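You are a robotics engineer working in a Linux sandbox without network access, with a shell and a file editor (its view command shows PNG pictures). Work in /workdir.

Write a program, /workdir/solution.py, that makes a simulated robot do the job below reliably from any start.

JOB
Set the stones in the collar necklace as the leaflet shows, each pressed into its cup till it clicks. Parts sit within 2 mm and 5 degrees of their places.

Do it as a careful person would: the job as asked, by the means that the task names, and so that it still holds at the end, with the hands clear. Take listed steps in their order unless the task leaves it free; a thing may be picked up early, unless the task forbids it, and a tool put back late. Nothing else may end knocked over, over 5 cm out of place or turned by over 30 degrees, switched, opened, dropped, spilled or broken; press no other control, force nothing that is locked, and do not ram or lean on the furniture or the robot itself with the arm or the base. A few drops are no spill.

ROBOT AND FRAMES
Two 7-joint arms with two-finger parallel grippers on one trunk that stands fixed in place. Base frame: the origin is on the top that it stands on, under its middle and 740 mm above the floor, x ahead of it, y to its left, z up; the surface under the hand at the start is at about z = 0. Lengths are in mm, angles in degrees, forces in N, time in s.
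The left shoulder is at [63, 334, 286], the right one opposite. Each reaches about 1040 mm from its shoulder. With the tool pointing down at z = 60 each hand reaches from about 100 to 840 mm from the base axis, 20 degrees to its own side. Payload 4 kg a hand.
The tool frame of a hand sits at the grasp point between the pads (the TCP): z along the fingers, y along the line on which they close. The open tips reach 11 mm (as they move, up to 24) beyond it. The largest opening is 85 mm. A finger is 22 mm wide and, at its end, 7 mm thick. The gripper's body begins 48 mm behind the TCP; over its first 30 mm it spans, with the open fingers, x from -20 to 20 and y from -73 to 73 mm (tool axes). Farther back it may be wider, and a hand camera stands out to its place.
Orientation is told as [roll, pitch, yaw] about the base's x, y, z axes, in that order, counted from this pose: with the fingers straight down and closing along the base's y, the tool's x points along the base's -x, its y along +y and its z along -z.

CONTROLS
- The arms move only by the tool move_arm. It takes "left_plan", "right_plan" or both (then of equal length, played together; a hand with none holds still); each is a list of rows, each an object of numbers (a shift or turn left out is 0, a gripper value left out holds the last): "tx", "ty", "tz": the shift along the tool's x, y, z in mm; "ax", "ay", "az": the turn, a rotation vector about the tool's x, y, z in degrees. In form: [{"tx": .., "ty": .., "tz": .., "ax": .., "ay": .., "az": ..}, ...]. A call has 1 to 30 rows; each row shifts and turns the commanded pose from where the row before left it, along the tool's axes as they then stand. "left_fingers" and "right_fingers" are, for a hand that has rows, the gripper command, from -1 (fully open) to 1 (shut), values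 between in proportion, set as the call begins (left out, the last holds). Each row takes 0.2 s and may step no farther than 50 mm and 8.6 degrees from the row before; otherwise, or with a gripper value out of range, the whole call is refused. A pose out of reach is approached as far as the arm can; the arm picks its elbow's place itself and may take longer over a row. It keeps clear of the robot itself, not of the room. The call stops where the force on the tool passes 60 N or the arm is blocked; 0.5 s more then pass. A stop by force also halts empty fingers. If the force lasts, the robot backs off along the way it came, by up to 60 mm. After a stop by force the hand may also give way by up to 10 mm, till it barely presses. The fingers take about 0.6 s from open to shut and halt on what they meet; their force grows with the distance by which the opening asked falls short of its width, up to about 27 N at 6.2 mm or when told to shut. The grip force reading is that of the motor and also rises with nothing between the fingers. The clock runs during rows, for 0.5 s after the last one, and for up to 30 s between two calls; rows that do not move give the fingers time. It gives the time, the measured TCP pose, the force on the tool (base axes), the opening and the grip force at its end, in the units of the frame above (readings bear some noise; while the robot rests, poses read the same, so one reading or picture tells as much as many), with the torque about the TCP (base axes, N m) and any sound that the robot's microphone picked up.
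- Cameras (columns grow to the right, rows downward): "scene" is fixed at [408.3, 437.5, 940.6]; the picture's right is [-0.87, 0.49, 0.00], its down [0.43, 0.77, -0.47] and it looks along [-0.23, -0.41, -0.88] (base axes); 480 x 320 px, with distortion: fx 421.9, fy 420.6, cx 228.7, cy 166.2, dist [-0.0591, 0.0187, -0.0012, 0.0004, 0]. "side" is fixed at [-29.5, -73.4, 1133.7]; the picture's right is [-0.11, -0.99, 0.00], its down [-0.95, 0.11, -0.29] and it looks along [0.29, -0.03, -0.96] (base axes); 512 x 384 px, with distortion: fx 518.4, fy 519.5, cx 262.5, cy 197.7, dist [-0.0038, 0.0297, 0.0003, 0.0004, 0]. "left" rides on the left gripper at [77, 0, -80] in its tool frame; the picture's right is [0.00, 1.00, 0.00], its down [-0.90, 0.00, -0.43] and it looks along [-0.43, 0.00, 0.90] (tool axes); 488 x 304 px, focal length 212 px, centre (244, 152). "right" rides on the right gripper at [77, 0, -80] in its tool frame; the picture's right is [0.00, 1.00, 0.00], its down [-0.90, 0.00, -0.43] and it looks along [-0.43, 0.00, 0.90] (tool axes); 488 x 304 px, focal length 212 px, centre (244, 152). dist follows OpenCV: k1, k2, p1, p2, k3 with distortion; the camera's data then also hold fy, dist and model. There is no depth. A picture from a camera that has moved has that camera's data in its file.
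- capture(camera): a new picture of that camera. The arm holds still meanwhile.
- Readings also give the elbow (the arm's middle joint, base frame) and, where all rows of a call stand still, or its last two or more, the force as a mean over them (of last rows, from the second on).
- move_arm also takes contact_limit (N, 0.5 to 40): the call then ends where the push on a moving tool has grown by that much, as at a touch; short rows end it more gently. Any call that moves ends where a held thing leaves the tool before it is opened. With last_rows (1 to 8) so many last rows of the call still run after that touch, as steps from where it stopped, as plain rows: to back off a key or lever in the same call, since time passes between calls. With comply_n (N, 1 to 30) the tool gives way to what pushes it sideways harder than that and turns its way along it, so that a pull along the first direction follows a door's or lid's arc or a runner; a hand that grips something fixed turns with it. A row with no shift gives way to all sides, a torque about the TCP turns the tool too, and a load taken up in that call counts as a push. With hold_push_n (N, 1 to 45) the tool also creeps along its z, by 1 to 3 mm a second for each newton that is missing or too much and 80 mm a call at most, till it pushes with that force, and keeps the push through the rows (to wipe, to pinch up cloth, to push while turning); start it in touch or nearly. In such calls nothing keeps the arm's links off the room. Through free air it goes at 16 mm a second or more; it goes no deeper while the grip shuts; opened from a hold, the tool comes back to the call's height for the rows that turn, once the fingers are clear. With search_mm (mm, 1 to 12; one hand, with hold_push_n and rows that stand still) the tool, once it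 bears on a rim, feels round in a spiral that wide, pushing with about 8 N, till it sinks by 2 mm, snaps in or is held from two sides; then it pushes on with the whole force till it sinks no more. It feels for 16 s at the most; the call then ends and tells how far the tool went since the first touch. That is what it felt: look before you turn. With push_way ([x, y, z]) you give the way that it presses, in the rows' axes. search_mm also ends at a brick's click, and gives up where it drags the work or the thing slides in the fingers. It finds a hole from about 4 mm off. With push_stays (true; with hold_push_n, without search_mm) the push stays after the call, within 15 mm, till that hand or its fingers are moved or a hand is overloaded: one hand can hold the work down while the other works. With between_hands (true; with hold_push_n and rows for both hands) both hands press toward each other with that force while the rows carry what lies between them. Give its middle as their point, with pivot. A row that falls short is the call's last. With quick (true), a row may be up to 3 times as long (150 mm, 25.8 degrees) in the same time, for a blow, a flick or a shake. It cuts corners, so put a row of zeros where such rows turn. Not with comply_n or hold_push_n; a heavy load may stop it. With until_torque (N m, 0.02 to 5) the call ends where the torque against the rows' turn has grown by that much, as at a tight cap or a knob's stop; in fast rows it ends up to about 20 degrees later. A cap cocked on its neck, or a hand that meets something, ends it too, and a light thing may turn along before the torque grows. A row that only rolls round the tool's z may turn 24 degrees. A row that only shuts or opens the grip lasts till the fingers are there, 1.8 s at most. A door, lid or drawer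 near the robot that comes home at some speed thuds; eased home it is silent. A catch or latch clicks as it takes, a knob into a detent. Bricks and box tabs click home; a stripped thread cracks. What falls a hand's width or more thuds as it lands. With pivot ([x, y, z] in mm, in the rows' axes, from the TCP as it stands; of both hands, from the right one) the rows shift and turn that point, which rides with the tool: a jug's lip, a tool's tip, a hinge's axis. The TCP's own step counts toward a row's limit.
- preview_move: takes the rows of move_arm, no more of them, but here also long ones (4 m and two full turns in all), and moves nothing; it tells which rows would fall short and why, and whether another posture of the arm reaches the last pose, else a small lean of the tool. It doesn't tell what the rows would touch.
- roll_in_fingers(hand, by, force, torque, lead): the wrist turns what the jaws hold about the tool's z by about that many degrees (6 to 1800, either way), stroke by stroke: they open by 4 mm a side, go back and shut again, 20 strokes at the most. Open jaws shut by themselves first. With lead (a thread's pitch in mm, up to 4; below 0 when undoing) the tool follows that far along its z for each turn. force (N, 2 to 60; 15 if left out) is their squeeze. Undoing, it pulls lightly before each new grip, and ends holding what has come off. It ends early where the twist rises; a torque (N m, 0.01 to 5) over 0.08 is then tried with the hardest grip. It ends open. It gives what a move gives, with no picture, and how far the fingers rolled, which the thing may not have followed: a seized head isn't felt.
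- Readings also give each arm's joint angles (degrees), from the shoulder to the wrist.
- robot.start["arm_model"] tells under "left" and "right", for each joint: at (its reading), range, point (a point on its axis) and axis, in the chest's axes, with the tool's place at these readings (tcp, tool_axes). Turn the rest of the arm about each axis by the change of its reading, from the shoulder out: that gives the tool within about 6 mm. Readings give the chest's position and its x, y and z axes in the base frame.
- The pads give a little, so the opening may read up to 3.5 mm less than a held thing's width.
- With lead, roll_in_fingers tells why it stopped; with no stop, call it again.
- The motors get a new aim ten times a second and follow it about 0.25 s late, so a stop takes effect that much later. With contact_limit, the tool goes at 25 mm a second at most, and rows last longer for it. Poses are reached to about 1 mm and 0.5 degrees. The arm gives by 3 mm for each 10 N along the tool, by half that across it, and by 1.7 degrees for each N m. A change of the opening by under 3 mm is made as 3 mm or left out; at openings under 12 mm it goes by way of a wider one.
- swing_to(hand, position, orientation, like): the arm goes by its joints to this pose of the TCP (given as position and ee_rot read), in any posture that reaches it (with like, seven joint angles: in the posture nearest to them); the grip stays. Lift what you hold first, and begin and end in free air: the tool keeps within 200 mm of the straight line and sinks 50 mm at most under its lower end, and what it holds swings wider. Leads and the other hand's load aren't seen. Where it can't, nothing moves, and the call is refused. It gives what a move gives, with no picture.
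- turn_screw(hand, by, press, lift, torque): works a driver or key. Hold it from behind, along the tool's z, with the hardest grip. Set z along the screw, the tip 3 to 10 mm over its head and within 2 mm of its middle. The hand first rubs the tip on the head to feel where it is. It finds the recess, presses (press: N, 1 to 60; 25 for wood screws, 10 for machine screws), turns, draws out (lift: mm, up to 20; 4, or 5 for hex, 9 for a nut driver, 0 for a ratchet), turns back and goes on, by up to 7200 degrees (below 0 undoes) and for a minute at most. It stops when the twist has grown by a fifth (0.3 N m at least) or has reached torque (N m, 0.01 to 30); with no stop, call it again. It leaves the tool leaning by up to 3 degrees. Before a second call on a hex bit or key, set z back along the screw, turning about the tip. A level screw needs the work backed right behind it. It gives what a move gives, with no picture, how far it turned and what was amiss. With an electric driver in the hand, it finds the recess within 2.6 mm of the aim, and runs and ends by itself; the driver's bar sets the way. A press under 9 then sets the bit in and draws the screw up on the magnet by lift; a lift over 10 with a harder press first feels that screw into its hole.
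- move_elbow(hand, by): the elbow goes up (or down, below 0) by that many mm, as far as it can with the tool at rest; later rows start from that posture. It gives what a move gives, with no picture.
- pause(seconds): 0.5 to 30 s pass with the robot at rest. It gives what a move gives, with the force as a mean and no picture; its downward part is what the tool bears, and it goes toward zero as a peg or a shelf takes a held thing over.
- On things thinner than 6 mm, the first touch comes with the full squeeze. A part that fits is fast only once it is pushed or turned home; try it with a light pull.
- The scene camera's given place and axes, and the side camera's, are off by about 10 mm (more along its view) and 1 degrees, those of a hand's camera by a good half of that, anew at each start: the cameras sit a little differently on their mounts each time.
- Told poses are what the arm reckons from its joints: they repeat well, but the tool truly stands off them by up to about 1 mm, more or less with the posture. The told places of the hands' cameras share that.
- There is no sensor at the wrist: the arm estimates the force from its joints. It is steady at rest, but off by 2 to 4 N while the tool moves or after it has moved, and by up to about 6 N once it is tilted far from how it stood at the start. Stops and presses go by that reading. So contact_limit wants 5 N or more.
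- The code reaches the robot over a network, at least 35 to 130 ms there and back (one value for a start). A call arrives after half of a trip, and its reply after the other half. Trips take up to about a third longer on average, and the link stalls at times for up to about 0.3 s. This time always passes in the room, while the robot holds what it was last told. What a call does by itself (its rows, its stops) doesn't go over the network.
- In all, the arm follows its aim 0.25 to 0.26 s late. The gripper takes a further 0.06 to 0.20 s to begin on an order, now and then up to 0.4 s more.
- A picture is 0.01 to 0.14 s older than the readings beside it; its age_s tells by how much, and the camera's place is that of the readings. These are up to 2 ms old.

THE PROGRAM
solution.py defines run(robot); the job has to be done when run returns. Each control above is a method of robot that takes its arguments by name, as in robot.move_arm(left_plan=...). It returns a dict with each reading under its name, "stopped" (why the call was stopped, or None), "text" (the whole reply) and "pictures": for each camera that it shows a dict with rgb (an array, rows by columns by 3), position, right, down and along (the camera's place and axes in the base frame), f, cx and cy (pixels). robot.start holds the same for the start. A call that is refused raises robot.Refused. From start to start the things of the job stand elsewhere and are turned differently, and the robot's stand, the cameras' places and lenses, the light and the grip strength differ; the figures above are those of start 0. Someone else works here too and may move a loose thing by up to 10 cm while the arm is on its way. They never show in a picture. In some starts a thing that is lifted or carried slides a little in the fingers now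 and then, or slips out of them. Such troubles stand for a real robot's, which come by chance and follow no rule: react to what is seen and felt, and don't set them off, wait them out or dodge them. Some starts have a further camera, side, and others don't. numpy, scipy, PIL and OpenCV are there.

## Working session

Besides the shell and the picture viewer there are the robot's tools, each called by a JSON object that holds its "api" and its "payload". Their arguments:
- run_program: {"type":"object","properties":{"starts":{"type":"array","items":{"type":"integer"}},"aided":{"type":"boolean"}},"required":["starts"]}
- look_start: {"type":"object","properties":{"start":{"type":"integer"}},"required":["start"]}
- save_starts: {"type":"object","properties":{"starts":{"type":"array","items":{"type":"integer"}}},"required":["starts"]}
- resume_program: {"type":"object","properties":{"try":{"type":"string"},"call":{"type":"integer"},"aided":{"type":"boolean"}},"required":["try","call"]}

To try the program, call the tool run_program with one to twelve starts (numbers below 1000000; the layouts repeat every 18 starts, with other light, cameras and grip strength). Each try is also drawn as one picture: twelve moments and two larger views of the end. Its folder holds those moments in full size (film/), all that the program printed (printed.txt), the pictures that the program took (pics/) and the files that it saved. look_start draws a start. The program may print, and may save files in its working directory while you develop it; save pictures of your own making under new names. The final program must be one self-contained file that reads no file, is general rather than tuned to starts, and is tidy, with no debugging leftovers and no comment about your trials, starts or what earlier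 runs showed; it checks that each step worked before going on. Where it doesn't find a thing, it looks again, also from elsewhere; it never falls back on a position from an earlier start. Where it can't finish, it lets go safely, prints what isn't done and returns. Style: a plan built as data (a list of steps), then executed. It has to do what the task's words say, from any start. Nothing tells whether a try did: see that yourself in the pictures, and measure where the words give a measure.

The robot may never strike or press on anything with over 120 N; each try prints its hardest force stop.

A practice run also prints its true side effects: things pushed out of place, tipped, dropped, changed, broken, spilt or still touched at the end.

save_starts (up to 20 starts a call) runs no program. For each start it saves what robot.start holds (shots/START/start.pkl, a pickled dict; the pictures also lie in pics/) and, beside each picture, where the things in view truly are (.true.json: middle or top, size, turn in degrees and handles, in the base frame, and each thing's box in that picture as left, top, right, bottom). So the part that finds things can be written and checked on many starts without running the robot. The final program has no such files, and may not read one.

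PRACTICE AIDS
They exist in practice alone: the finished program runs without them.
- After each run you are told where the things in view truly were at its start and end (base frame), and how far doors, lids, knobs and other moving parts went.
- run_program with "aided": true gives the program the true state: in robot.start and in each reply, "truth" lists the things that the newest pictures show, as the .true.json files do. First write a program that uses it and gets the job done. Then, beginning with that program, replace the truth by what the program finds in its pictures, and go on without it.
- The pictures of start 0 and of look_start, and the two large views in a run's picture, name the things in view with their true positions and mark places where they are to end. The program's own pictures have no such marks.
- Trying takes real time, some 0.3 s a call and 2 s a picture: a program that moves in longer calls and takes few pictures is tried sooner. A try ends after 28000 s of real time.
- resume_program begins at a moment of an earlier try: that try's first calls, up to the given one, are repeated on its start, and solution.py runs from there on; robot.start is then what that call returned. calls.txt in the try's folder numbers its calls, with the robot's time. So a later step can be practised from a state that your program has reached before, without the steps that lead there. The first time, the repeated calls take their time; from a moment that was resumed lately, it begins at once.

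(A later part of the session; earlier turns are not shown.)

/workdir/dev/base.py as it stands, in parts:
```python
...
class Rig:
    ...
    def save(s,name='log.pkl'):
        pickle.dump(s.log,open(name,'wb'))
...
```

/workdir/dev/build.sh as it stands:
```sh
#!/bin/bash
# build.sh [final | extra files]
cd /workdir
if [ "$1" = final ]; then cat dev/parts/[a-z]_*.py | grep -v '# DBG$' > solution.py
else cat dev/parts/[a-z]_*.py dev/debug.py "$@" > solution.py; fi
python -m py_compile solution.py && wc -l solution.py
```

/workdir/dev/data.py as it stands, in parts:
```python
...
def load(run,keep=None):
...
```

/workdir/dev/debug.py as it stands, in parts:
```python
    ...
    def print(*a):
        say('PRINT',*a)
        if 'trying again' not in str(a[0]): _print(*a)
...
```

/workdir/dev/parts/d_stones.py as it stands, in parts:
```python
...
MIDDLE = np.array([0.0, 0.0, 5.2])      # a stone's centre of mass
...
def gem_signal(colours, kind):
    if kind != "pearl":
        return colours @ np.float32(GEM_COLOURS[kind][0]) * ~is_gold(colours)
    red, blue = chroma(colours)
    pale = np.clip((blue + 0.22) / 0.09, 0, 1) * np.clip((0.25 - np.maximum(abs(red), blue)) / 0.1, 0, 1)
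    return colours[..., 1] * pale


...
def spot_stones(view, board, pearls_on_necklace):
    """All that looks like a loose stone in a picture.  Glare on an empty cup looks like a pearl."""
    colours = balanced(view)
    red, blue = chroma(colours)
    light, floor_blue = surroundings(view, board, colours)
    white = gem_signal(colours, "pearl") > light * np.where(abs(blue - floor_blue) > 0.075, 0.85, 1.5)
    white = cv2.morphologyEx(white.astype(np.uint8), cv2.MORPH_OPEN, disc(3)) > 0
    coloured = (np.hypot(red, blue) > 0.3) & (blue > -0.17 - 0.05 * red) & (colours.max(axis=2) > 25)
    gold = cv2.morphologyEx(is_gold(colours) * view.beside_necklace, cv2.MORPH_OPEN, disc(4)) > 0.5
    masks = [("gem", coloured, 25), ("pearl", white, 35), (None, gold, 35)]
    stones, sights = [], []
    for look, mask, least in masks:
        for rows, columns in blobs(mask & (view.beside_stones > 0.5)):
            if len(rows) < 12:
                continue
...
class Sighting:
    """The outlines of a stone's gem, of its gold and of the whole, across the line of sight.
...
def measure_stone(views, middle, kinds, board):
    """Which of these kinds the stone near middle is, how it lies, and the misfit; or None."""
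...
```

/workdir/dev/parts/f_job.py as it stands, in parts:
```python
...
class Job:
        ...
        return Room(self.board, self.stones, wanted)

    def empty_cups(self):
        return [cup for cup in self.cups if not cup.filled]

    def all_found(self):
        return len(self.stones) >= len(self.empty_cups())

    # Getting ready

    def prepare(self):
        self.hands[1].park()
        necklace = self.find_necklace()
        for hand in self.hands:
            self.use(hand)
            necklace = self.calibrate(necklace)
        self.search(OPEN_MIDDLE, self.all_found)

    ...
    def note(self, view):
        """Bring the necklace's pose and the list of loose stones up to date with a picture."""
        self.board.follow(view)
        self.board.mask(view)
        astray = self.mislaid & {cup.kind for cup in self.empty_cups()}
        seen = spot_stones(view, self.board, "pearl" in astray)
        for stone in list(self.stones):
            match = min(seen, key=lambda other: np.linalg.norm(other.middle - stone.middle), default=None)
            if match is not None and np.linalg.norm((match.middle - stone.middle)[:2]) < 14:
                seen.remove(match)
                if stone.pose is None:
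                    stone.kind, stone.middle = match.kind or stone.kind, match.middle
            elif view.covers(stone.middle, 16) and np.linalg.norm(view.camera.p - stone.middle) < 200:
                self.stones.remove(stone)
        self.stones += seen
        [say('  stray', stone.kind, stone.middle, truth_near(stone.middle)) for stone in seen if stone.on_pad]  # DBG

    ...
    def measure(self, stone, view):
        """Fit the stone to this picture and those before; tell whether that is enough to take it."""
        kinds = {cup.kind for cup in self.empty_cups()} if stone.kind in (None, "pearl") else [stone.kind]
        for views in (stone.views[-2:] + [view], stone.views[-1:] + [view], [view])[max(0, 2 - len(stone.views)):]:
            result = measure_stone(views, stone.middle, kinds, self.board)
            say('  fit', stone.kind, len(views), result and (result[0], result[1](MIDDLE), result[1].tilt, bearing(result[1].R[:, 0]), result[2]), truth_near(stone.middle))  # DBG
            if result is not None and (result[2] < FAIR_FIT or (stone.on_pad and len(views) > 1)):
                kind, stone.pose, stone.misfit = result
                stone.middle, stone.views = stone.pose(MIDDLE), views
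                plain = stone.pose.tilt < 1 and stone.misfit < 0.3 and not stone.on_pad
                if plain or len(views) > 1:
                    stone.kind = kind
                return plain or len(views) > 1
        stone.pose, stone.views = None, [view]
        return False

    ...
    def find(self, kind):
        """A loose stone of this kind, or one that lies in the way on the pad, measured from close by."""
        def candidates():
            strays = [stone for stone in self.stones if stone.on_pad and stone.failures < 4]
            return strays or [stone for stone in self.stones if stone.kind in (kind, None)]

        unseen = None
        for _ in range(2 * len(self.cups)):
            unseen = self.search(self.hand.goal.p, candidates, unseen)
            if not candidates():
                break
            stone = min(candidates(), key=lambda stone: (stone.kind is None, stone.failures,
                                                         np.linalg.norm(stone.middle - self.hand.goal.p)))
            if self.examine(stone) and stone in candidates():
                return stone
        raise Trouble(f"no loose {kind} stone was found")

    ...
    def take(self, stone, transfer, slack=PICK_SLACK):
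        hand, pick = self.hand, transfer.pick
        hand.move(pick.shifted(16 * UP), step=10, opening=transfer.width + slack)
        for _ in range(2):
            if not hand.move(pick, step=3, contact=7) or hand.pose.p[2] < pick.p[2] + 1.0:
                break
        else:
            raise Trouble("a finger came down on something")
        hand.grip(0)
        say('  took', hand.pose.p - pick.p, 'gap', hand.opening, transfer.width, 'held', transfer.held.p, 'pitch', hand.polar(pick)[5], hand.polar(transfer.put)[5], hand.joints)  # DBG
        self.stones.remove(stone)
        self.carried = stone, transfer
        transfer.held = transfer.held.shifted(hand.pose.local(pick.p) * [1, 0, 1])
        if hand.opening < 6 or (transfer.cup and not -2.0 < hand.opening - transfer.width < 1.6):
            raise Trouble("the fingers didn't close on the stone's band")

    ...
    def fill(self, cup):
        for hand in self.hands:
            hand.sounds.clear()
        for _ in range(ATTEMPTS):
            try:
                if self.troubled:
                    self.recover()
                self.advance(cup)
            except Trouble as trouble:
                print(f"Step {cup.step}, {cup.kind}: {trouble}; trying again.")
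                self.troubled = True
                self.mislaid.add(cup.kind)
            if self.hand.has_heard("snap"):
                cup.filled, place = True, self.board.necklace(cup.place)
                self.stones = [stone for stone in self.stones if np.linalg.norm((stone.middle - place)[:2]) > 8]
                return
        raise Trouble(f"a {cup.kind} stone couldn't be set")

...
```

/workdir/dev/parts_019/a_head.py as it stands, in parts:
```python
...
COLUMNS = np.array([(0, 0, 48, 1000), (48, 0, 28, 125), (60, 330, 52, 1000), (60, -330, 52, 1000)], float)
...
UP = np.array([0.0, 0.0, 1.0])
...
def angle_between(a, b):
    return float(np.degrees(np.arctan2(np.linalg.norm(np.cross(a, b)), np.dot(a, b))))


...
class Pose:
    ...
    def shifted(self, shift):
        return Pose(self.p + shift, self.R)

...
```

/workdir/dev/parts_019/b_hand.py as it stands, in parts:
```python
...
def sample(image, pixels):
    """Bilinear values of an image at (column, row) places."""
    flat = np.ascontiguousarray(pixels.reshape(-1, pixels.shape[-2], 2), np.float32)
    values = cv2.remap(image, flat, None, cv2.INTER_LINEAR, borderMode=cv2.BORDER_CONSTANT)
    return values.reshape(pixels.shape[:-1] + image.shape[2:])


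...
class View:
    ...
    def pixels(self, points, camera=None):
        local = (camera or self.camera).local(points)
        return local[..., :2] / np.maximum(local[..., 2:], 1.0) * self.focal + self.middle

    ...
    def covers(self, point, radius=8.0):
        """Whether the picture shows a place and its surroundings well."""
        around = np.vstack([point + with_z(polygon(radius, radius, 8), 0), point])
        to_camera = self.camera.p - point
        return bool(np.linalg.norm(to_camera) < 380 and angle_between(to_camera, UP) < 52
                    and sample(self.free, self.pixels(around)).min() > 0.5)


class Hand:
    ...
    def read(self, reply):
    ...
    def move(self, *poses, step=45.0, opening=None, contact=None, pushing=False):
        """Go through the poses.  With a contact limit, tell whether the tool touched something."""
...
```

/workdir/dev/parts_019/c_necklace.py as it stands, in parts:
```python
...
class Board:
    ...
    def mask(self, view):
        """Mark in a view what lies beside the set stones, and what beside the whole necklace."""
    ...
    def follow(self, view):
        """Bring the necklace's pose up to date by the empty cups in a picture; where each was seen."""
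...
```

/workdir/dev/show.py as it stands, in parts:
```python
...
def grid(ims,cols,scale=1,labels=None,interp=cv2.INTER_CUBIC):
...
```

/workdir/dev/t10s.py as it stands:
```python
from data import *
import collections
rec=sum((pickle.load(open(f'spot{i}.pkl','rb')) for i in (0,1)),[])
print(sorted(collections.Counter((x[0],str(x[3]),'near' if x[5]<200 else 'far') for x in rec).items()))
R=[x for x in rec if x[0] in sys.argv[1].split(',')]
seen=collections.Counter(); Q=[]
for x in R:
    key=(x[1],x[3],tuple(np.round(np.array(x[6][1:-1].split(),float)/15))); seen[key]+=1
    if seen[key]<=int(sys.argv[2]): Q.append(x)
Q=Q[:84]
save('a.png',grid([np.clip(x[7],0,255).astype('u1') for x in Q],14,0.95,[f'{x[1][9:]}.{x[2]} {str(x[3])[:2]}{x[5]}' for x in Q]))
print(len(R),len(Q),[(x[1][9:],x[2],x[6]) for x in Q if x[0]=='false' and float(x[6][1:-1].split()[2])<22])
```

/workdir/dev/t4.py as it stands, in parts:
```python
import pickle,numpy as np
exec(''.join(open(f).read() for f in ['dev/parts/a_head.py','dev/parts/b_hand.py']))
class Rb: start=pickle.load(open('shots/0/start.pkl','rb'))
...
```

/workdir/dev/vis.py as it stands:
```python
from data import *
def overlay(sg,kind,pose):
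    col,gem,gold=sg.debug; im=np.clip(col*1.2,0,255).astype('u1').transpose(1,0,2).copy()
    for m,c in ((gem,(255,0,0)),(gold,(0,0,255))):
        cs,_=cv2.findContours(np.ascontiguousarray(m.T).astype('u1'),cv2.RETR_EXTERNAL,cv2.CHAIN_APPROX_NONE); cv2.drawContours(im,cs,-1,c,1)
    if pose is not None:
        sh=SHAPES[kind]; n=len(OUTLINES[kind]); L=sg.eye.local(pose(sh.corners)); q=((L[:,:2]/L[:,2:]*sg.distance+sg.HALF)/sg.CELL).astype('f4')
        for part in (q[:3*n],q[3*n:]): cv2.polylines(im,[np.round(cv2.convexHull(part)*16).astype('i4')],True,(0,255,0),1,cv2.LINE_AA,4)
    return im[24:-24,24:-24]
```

View /workdir/dev/a.png

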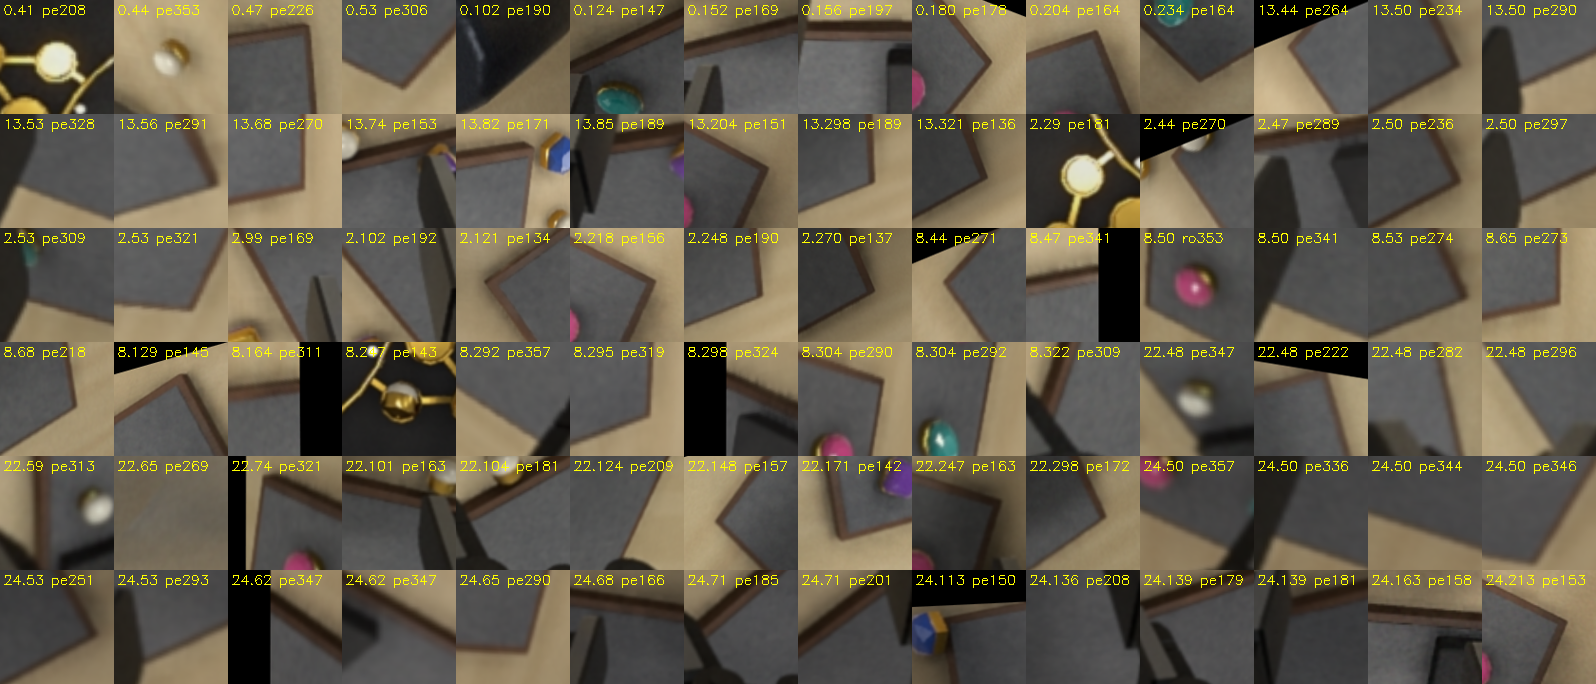

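```bash
cd /workdir/dev; python - <<'E'
p='parts/d_stones.py'; s=open(p).read()
def rep(a,b):
    global s
    assert s.count(a)==1,(s.count(a),a); s=s.replace(a,b)
rep('''    white = gem_signal(colours, "pearl") > light * np.where(abs(blue - floor_blue) > 0.075, 0.85, 1.5)
''','''    creamy = (blue < -0.07) & (abs(blue - floor_blue) > 0.06)
    white = gem_signal(colours, "pearl") > light * np.where(creamy, 0.85, 1.5)
''')
open(p,'w').write(s)
E
time (python t10.py 0 2 & python t10.py 1 2; wait); python t10s.py miss,kind,false 1; grep -E "^#(129|132|135) " ../runs/020_start22/dbg.txt | grep fit;  grep -E "^#(123|126|129) " ../runs/020_start32/dbg.txt | grep fit
```

```text
[(('false', 'pearl', 'far'), 37), (('false', 'pearl', 'near'), 9), (('kind', 'oval', 'far'), 2), (('miss', 'oval', 'far'), 4), (('miss', 'oval', 'near'), 1), (('miss', 'pearl', 'far'), 11), (('miss', 'pearl', 'near'), 3), (('miss', 'round', 'far'), 1), (('ok', 'hexagon', 'far'), 110), (('ok', 'hexagon', 'near'), 104), (('ok', 'oval', 'far'), 207), (('ok', 'oval', 'near'), 343), (('ok', 'pearl', 'far'), 268), (('ok', 'pearl', 'near'), 384), (('ok', 'round', 'far'), 160), (('ok', 'round', 'near'), 133), (('ok', 'square', 'far'), 213), (('ok', 'square', 'near'), 128), (('ok', 'teardrop', 'far'), 90), (('ok', 'teardrop', 'near'), 28)]
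68 56 [('13', 65, '[62.7 30.7 6.00]'), ('2', 69, '[14.7 46.5 6.00]'), ('22', 59, '[-24.8 -41.5 6.00]'), ('22', 65, '[7.95 333.7 6.00]'), ('26', 63, '[219.8 152.0 16.0]'), ('26', 158, '[-20.0 306.6 6.00]'), ('26', 158, '[-6.06 341.9 6.00]'), ('26', 171, '[42.5 394.1 6.00]'), ('32', 42, '[105.3 123.4 6.00]'), ('32', 45, '[217.5 254.4 6.00]'), ('32', 45, '[185.4 240.6 6.00]'), ('32', 51, '[98.7 146.0 6.00]'), ('32', 329, '[375.2 321.3 6.00]'), ('32', 329, '[375.3 271.4 6.00]'), ('32', 329, '[234.5 266.3 6.00]'), ('34', 48, '[105.3 -378.3 6.00]'), ('15', 66, '[44.6 391.5 6.00]'), ('9', 61, '[41.8 -36.8 6.00]'), ('23', 72, '[-35.6 -32.8 6.00]'), ('30', 143, '[-26.7 312.3 6.00]'), ('30', 170, '[51.1 -40.1 6.00]'), ('30', 193, '[-18.9 313.1 6.00]'), ('30', 208, '[18.3 376.7 6.00]'), ('30', 208, '[-4.12 365.2 6.00]'), ('30', 208, '[-32.8 355.5 6.00]'), ('30', 211, '[-10.1 306.4 6.00]'), ('33', 203, '[-37.7 300.7 6.00]'), ('33', 216, '[-32.5 299.7 6.00]'), ('33', 245, '[14.4 299.2 6.00]')]
#135   fit pearl 3 (pearl [193.4 90.0 6.76] 90.00 -87.87 0.31) T:pear [190.0, 89.0, 7.0] y95.0 t90
#123   fit pearl 1 (pearl [190.8 30.4 6.76] 90.00 -95.67 0.23) T:pear [189.0, 30.0, 7.0] y-95.0 t90
#126   fit pearl 2 (pearl [192.2 30.7 6.76] 90.00 -96.23 0.23) T:pear [189.0, 30.0, 7.0] y-95.0 t90
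#129   fit pearl 3 (pearl [192.6 30.7 6.76] 90.00 -96.18 0.30) T:pear [189.0, 30.0, 7.0] y-95.0 t90
real	0m35.328s
user	1m8.017s
sys	0m1.424s
```

View /workdir/dev/a.png

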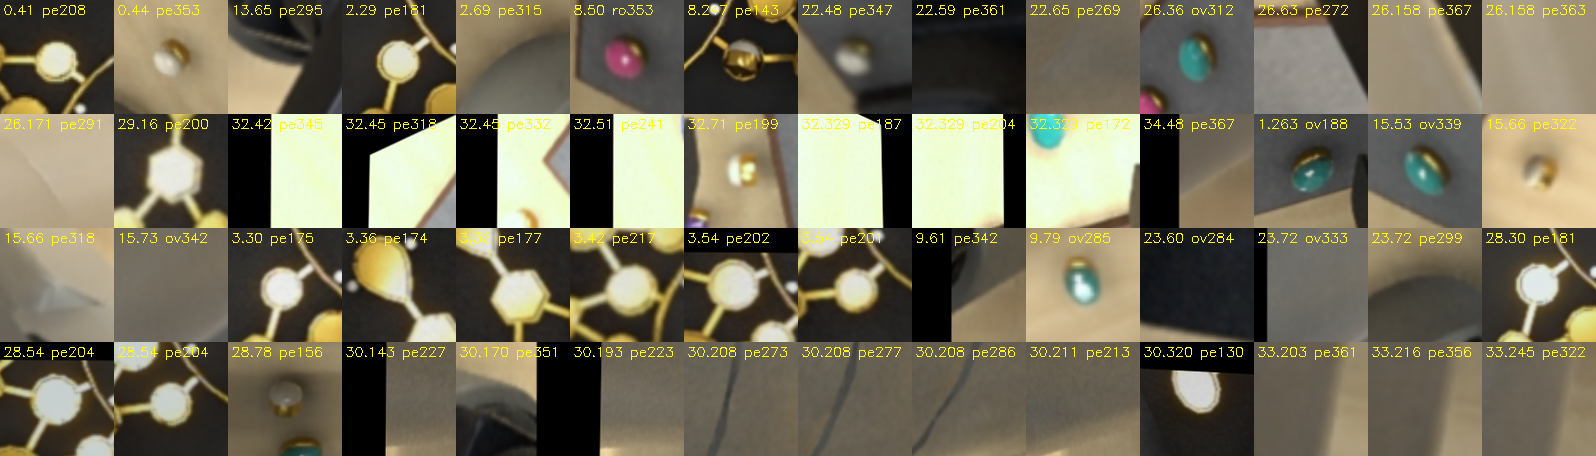

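```bash
cd /workdir/dev; cat > t13.py <<'E'
from vis import *
ims=[];labs=[]
def test(r,tags,P,kinds):
    vs=load(r,lambda e:e['tag'] in tags); b=vs[0].board; P=np.array(P,float)
    for v in vs: b.follow(v); b.mask(v)
    res=measure_stone(vs,P,kinds,b); print(r,tags,res and (res[0],res[1](MIDDLE),res[1]([0,0,6]),res[1].R[:,2],res[1].tilt,res[2]))
    for v in vs:
        one=measure_stone([v],P,kinds,b); print('   ',v.tag,one[1]([0,0,6])-P,one[2],v.camera.p-P)
        sg=Sighting(v,P,res[0]); ims.extend([overlay(sg,res[0],None),overlay(sg,res[0],res[1])]); labs.extend([v.tag,''])
if __name__=='__main__':
    test('020_start22',(129,132,135),(190,89,7),['pearl']); test('020_start32',(123,126,129),(189,30,7),['pearl'])
    test('020_start24',(419,422,425),(196,226,11),['hexagon'])
    save('a.png',grid(ims,6,1.5,labs))
E
python t13.py
```

```text
020_start22 (129, 132, 135) ('pearl', array([194.6 ,  89.88,   6.76]), array([193.8 ,  89.87,   6.76]), array([-1.  , -0.02,  0.  ]), 89.99999999999999, np.float64(0.33030273203241767))
    135 [ 3.8   0.87 -0.24] 0.33030273203241767 [-81.16  -0.63 126.1 ]
020_start32 (123, 126, 129) ('pearl', array([192.52,  30.6 ,   6.76]), array([191.72,  30.69,   6.76]), array([-0.99,  0.11,  0.  ]), 89.99999999999999, np.float64(0.2971358985580232))
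    123 [ 1.03  0.44 -0.24] 0.22383478599510076 [  1.34  25.8  143.9 ]
    126 [ 2.42  0.69 -0.24] 0.22719089740400342 [-59.35  -0.38 131.96]
    129 [ 3.47  0.58 -0.24] 0.370154556241747 [-82.13   9.79 139.  ]
020_start24 (419, 422, 425) ('hexagon', array([195.7 , 225.37,  10.86]), array([195.1 , 225.35,  11.38]), array([-0.76, -0.02,  0.66]), 49.053282774453876, 0.44929853598332803)
    419 [ 1.31 -0.02 -1.91] 1.1758662611569894 [ 24.93  -3.06 145.38]
    422 [-0.99 -1.81 -5.  ] 0.8877286122925744 [-15.98  49.18 144.98]
    425 [ 1.42 -0.64 -5.  ] 0.4961617689536777 [-98.66  -4.23 122.55]
```

View /workdir/dev/a.png

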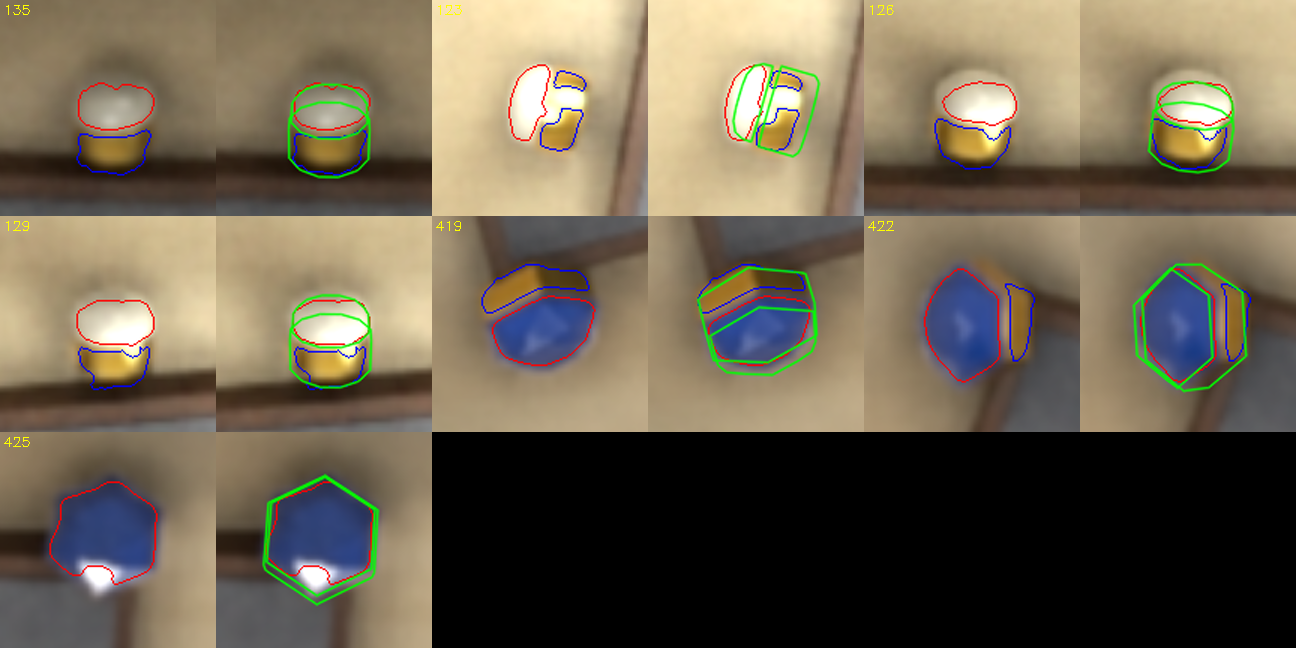

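```bash
cd /workdir/dev; python - <<'E'
def rep(a,b):
    global s
    assert s.count(a)==1,(s.count(a),a); s=s.replace(a,b)
p='parts/b_hand.py'; s=open(p).read()
rep('''        to_camera = self.camera.p - point
        return bool(np.linalg.norm(to_camera) < 380 and angle_between(to_camera, UP) < 52
                    and sample(self.free, self.pixels(around)).min() > 0.5)
''','''        to_camera, sight = self.camera.p - point, np.linspace(point, self.camera.p, 25)[:, None]
        hidden = (np.linalg.norm(sight[..., :2] - COLUMNS[:, :2], axis=2) < COLUMNS[:, 2] + 4) & (
            sight[..., 2] < COLUMNS[:, 3])
        return bool(np.linalg.norm(to_camera) < 380 and angle_between(to_camera, UP) < 52
                    and not hidden.any() and sample(self.free, self.pixels(around)).min() > 0.5)
''')
open(p,'w').write(s)
p='parts/f_job.py'; s=open(p).read()
rep('''            elif view.covers(stone.middle, 16) and np.linalg.norm(view.camera.p - stone.middle) < 200:
                self.stones.remove(stone)
''','''            elif view.covers(stone.middle, 16) and np.linalg.norm(view.camera.p - stone.middle) < 200:
                if stone.on_pad or not Sighting(view, stone.middle, stone.kind or "pearl").outlines:
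                    self.stones.remove(stone)
''')
rep('''        astray = self.mislaid & {cup.kind for cup in self.empty_cups()}
        seen = spot_stones(view, self.board, "pearl" in astray)
''','''        seen = spot_stones(view, self.board, "pearl" in self.mislaid)
''')
rep('''            return strays or [stone for stone in self.stones if stone.kind in (kind, None)]
''','''            others = {cup.kind for cup in self.empty_cups()} - {kind}
            return strays or [stone for stone in self.stones if stone.kind not in others]
''')
rep('''key=lambda stone: (stone.kind is None, stone.failures,
''','''key=lambda stone: (stone.kind != kind, stone.failures,
''')
rep('''        kinds = {cup.kind for cup in self.empty_cups()} if stone.kind in (None, "pearl") else [stone.kind]
''','''        kinds = {cup.kind for cup in self.empty_cups()}
        if stone.kind in kinds - {"pearl"}:     # glare on gold can pass for a pearl
            kinds = {stone.kind}
''')
rep('''        hand, pick = self.hand, transfer.pick
        hand.move(pick.shifted(16 * UP)''','''        hand, pick = self.hand, transfer.pick
        self.mislaid.add(stone.kind)
        hand.move(pick.shifted(16 * UP)''')
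rep('''                self.troubled = True
                self.mislaid.add(cup.kind)
''','''                self.troubled = True
''')
open(p,'w').write(s)
E
grep -n "mislaid" parts/*.py
```

```text
parts/f_job.py:21:        self.mislaid = set()    # the kinds of stone that may have come to lie on the necklace
parts/f_job.py:152:        seen = spot_stones(view, self.board, "pearl" in self.mislaid)
parts/f_job.py:267:        self.mislaid.add(stone.kind)
```

```bash
cd /workdir/dev; python - <<'E'
def rep(a,b):
    global s
    assert s.count(a)==1,(s.count(a),a); s=s.replace(a,b)
p='parts/f_job.py'; s=open(p).read()
rep('''        self.mislaid = set()    # the kinds of stone that may have come to lie on the necklace
        self.troubled = False
''','''        self.begun = False      # whether a stone has been handled
        self.troubled = False
''')
rep('''spot_stones(view, self.board, "pearl" in self.mislaid)''','''spot_stones(view, self.board, pearls_on_necklace=self.begun and self.lacks("pearl"))''')
rep('''        self.mislaid.add(stone.kind)
''','''        self.begun = True
''')
rep('''    # Getting ready
''','''    def lacks(self, kind):
        """Whether fewer stones of this kind are known to lie round the pad than are still to be set."""
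        known = [stone for stone in self.stones if stone.kind == kind and not stone.on_pad]
        return len(known) < sum(cup.kind == kind for cup in self.empty_cups())

    # Getting ready
''')
open(p,'w').write(s)
E
./build.sh; cd ..;  w(){ awk -v a=$2 -v b=$3 '{n=substr($1,2)+0} n>=a && n<=b' runs/020_start$1/dbg.txt | cut -c1-170; echo; }; w 35 384 425; w 28 492 530
```

```text
1738 solution.py
#385   took [-0.27 -0.56 -0.83] gap 15.20 14.99 held [0.00 0.00 26.7] pitch 0.00 0.00 (66.70 60.50 -24.70 65.50 25.20 59.20 20.70)
#387    STOP stopped in row 11 (right hand): the held thing left the tool; the commanded pose is now th (0.00 -0.20 -1.40) (-0.40 -2.80 0.50) (-47.20 -18.00 75.60 110.10 
#387 PRINT Step 5, square: stopped in row 11 (right hand): the held thing left the tool; the commanded pose is now the measured one; trying again.
#394   fit square 1 (square [311.4 79.1 15.2] 0.00 -7.31 0.05) T:squa [311.0, 78.0, 16.0] y-8.0 t0
#394   plan set ((r 2.80 0 249) (r 3.30 0 159) (r 3.40 10 249) (r 3.50 0 69) (l 3.70 0 173) (l 3.90 0 263)) 20
#397   fit square 2 (square [311.5 79.1 15.2] 0.00 81.75 0.06) T:squa [311.0, 78.0, 16.0] y-8.0 t0
#397   plan set ((r 2.20 0 248) (r 2.80 10 248) (r 3.30 0 158) (r 3.40 -10 249) (r 3.40 0 68) (l 3.70 0 172)) 20
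#401   took [0.16 -0.21 -0.03] gap 14.80 14.99 held [0.00 0.00 26.7] pitch 0.00 0.00 (40.60 46.90 -28.00 98.20 30.40 42.70 42.90)
#403    STOP stopped in row 6 (right hand): the held thing left the tool; the commanded pose is now the (0.00 0.00 -1.20) (0.00 -0.30 0.10) (-47.10 -18.00 75.70 110.10 18
#403 PRINT Step 5, square: stopped in row 6 (right hand): the held thing left the tool; the commanded pose is now the measured one; trying again.
#410   fit square 1 (square [330.6 13.2 15.2] 0.00 87.22 0.09) T:squa [331.0, 13.0, 16.0] y-5.0 t0
#410   plan set ((r 3.40 0 259) (r 4.10 10 260) (r 4.20 0 79) (l 4.30 0 182) (r 4.60 0 171) (r 4.80 -10 80)) 20
#413   fit square 2 (square [331.2 13.5 15.2] 0.00 86.65 0.07) T:squa [331.0, 13.0, 16.0] y-5.0 t0
#413   plan set ((r 2.70 0 259) (r 3.30 10 260) (r 3.90 0 79) (l 4.10 0 181) (r 4.50 0 170) (r 4.60 -10 80)) 20
#417   took [0.46 -0.50 -0.53] gap 15.20 14.99 held [-7.50 0.00 26.7] pitch 0.00 0.00 (33.10 43.90 -29.10 106.60 33.10 38.20 49.80)
#420   hover cup [1.82 0.35 0.00] true ([-6.34 0.60 19.4] 0) [-6.82 0.00 20.1]
#421   above [0.40 -0.17 5.90]
#422   seat (0 0 0) [-0.02 -0.45 -0.10] [-2.30 -5.90 10.2]

#494   took [-0.14 0.23 -0.21] gap 18.70 19.32 held [3.86 -1.04 26.5] pitch 0.00 0.00 (81.70 62.50 30.20 58.30 -29.30 66.00 -40.30)
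#496    STOP stopped in row 5 (left hand): the held thing left the tool; the commanded pose is now the  (-2.50 -0.20 -0.90) (-0.40 0.20 -1.00) (87.80 47.30 31.90 83.00 -2
#496 PRINT Step 6, teardrop: stopped in row 5 (left hand): the held thing left the tool; the commanded pose is now the measured one; trying again.
#503   fit teardrop 1 (teardrop [268.0 -238.4 15.2] 0.00 -164.88 0.04) T:tear [268.0, -239.0, 16.0] y-75.0 t0
#503   plan set () 0
#503   plan shift () 0
#503   plan rescue ((l 4.50 0 160) (l 4.80 0 150) (l 5.40 0 170) (l 6.40 0 330) (l 6.50 20 160) (r 7.00 -20 246)) 8
#506   fit teardrop 2 (teardrop [268.5 -237.8 15.2] 0.00 -164.22 0.05) T:tear [268.0, -239.0, 16.0] y-75.0 t0
#506   plan set () 0
#506   plan shift () 0
#506   plan rescue ((l 3.60 0 160) (l 4.10 0 150) (l 4.80 0 170) (l 6.20 20 160) (l 6.70 0 330) (r 7.10 -20 246)) 8
#510   took [-0.25 0.15 0.35] gap 26.50 26.34 held [-7.50 -0.37 24.8] pitch 0.00 0.00 (75.90 56.50 12.30 67.80 -12.10 56.90 27.70)
#513   put [0.02 -0.42 0.25] [-2.10 2.10 3.50] (71.40 62.90 -0.90 52.20 0.90 64.90 77.70)
#518   fit teardrop 1 (teardrop [271.9 -292.9 15.2] 0.00 135.11 0.08) T:tear [272.0, -294.0, 16.0] y-134.0 t0
#518   plan set ((l 2.90 0 191) (l 3.00 0 221) (l 3.40 0 41) (l 3.90 10 191) (l 4.00 -10 41) (l 4.00 10 221)) 13
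#521   fit teardrop 2 (teardrop [271.4 -292.6 15.2] 0.00 134.70 0.07) T:tear [272.0, -294.0, 16.0] y-134.0 t0
#521   plan set ((l 2.00 0 191) (l 2.60 0 221) (l 3.00 10 191) (l 3.60 10 221) (l 3.70 0 41) (l 3.80 -10 191)) 13
#525   took [-0.03 -0.42 0.09] gap 18.70 19.32 held [3.86 -1.04 26.5] pitch 0.00 0.00 (78.20 62.60 18.00 54.10 -17.60 65.80 -1.80)
#528   hover cup [2.72 -1.39 0.00] true ([5.30 -0.60 20.4] 0) [3.52 -1.04 20.6]
#529   above [-0.18 0.12 5.90]
#530   seat (0 0 0) [0.78 0.37 -0.30] [-4.60 5.50 7.40]
```

```bash
cd /workdir; ls; ls dev dev/parts; wc -l dev/parts/*; cat dev/build.sh
```

```text
__pycache__
dev
pics
runs
shots
solution.py
start0
dev:
a.png
b.png
base.py
build.sh
c.png
collect1.py
data.py
debug.py
e1.py
e2.py
e3.py
e4.py
m_left0.png
m_left1.png
m_right0.png
m_right1.png
m_scene0.png
m_scene1.png
m_side0.png
m_side1.png
mont.py
neck1.pkl
neck1.py
new.txt
new8.txt
o1.txt
o2.txt
old.txt
p1.py
p1a.txt
p2.py
p3.py
p4.py
parts
parts_013
parts_019
probe1.py
show.py
spot0.pkl
spot1.pkl
t1.py
t10.py
t10s.py
t11.py
t12.py
t13.py
t1a.txt
t1b.txt
t2.py
t3.py
t4.py
t5.py
t6.py
t7.py
t7s.py
t8.py
t9.py
truths.py
v1.py
v10.py
v2.py
v3.py
v4.py
v5.py
v6.py
v7.py
v8.py
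v9.py
vis.py
w1.py
w10.py
w2.py
w3.pkl
w3.py
w4.py
w5.py
w6.py
w7.py
w8.py
w9.py
x1.py

dev/parts:
a_head.py
b_hand.py
c_necklace.py
d_stones.py
e_plan.py
f_job.py
  181 dev/parts/a_head.py
  278 dev/parts/b_hand.py
  198 dev/parts/c_necklace.py
  328 dev/parts/d_stones.py
  266 dev/parts/e_plan.py
  439 dev/parts/f_job.py
 1690 total
#!/bin/bash
# build.sh [final | extra files]
cd /workdir
if [ "$1" = final ]; then cat dev/parts/[a-z]_*.py | grep -v '# DBG$' > solution.py
else cat dev/parts/[a-z]_*.py dev/debug.py "$@" > solution.py; fi
python -m py_compile solution.py && wc -l solution.py
```

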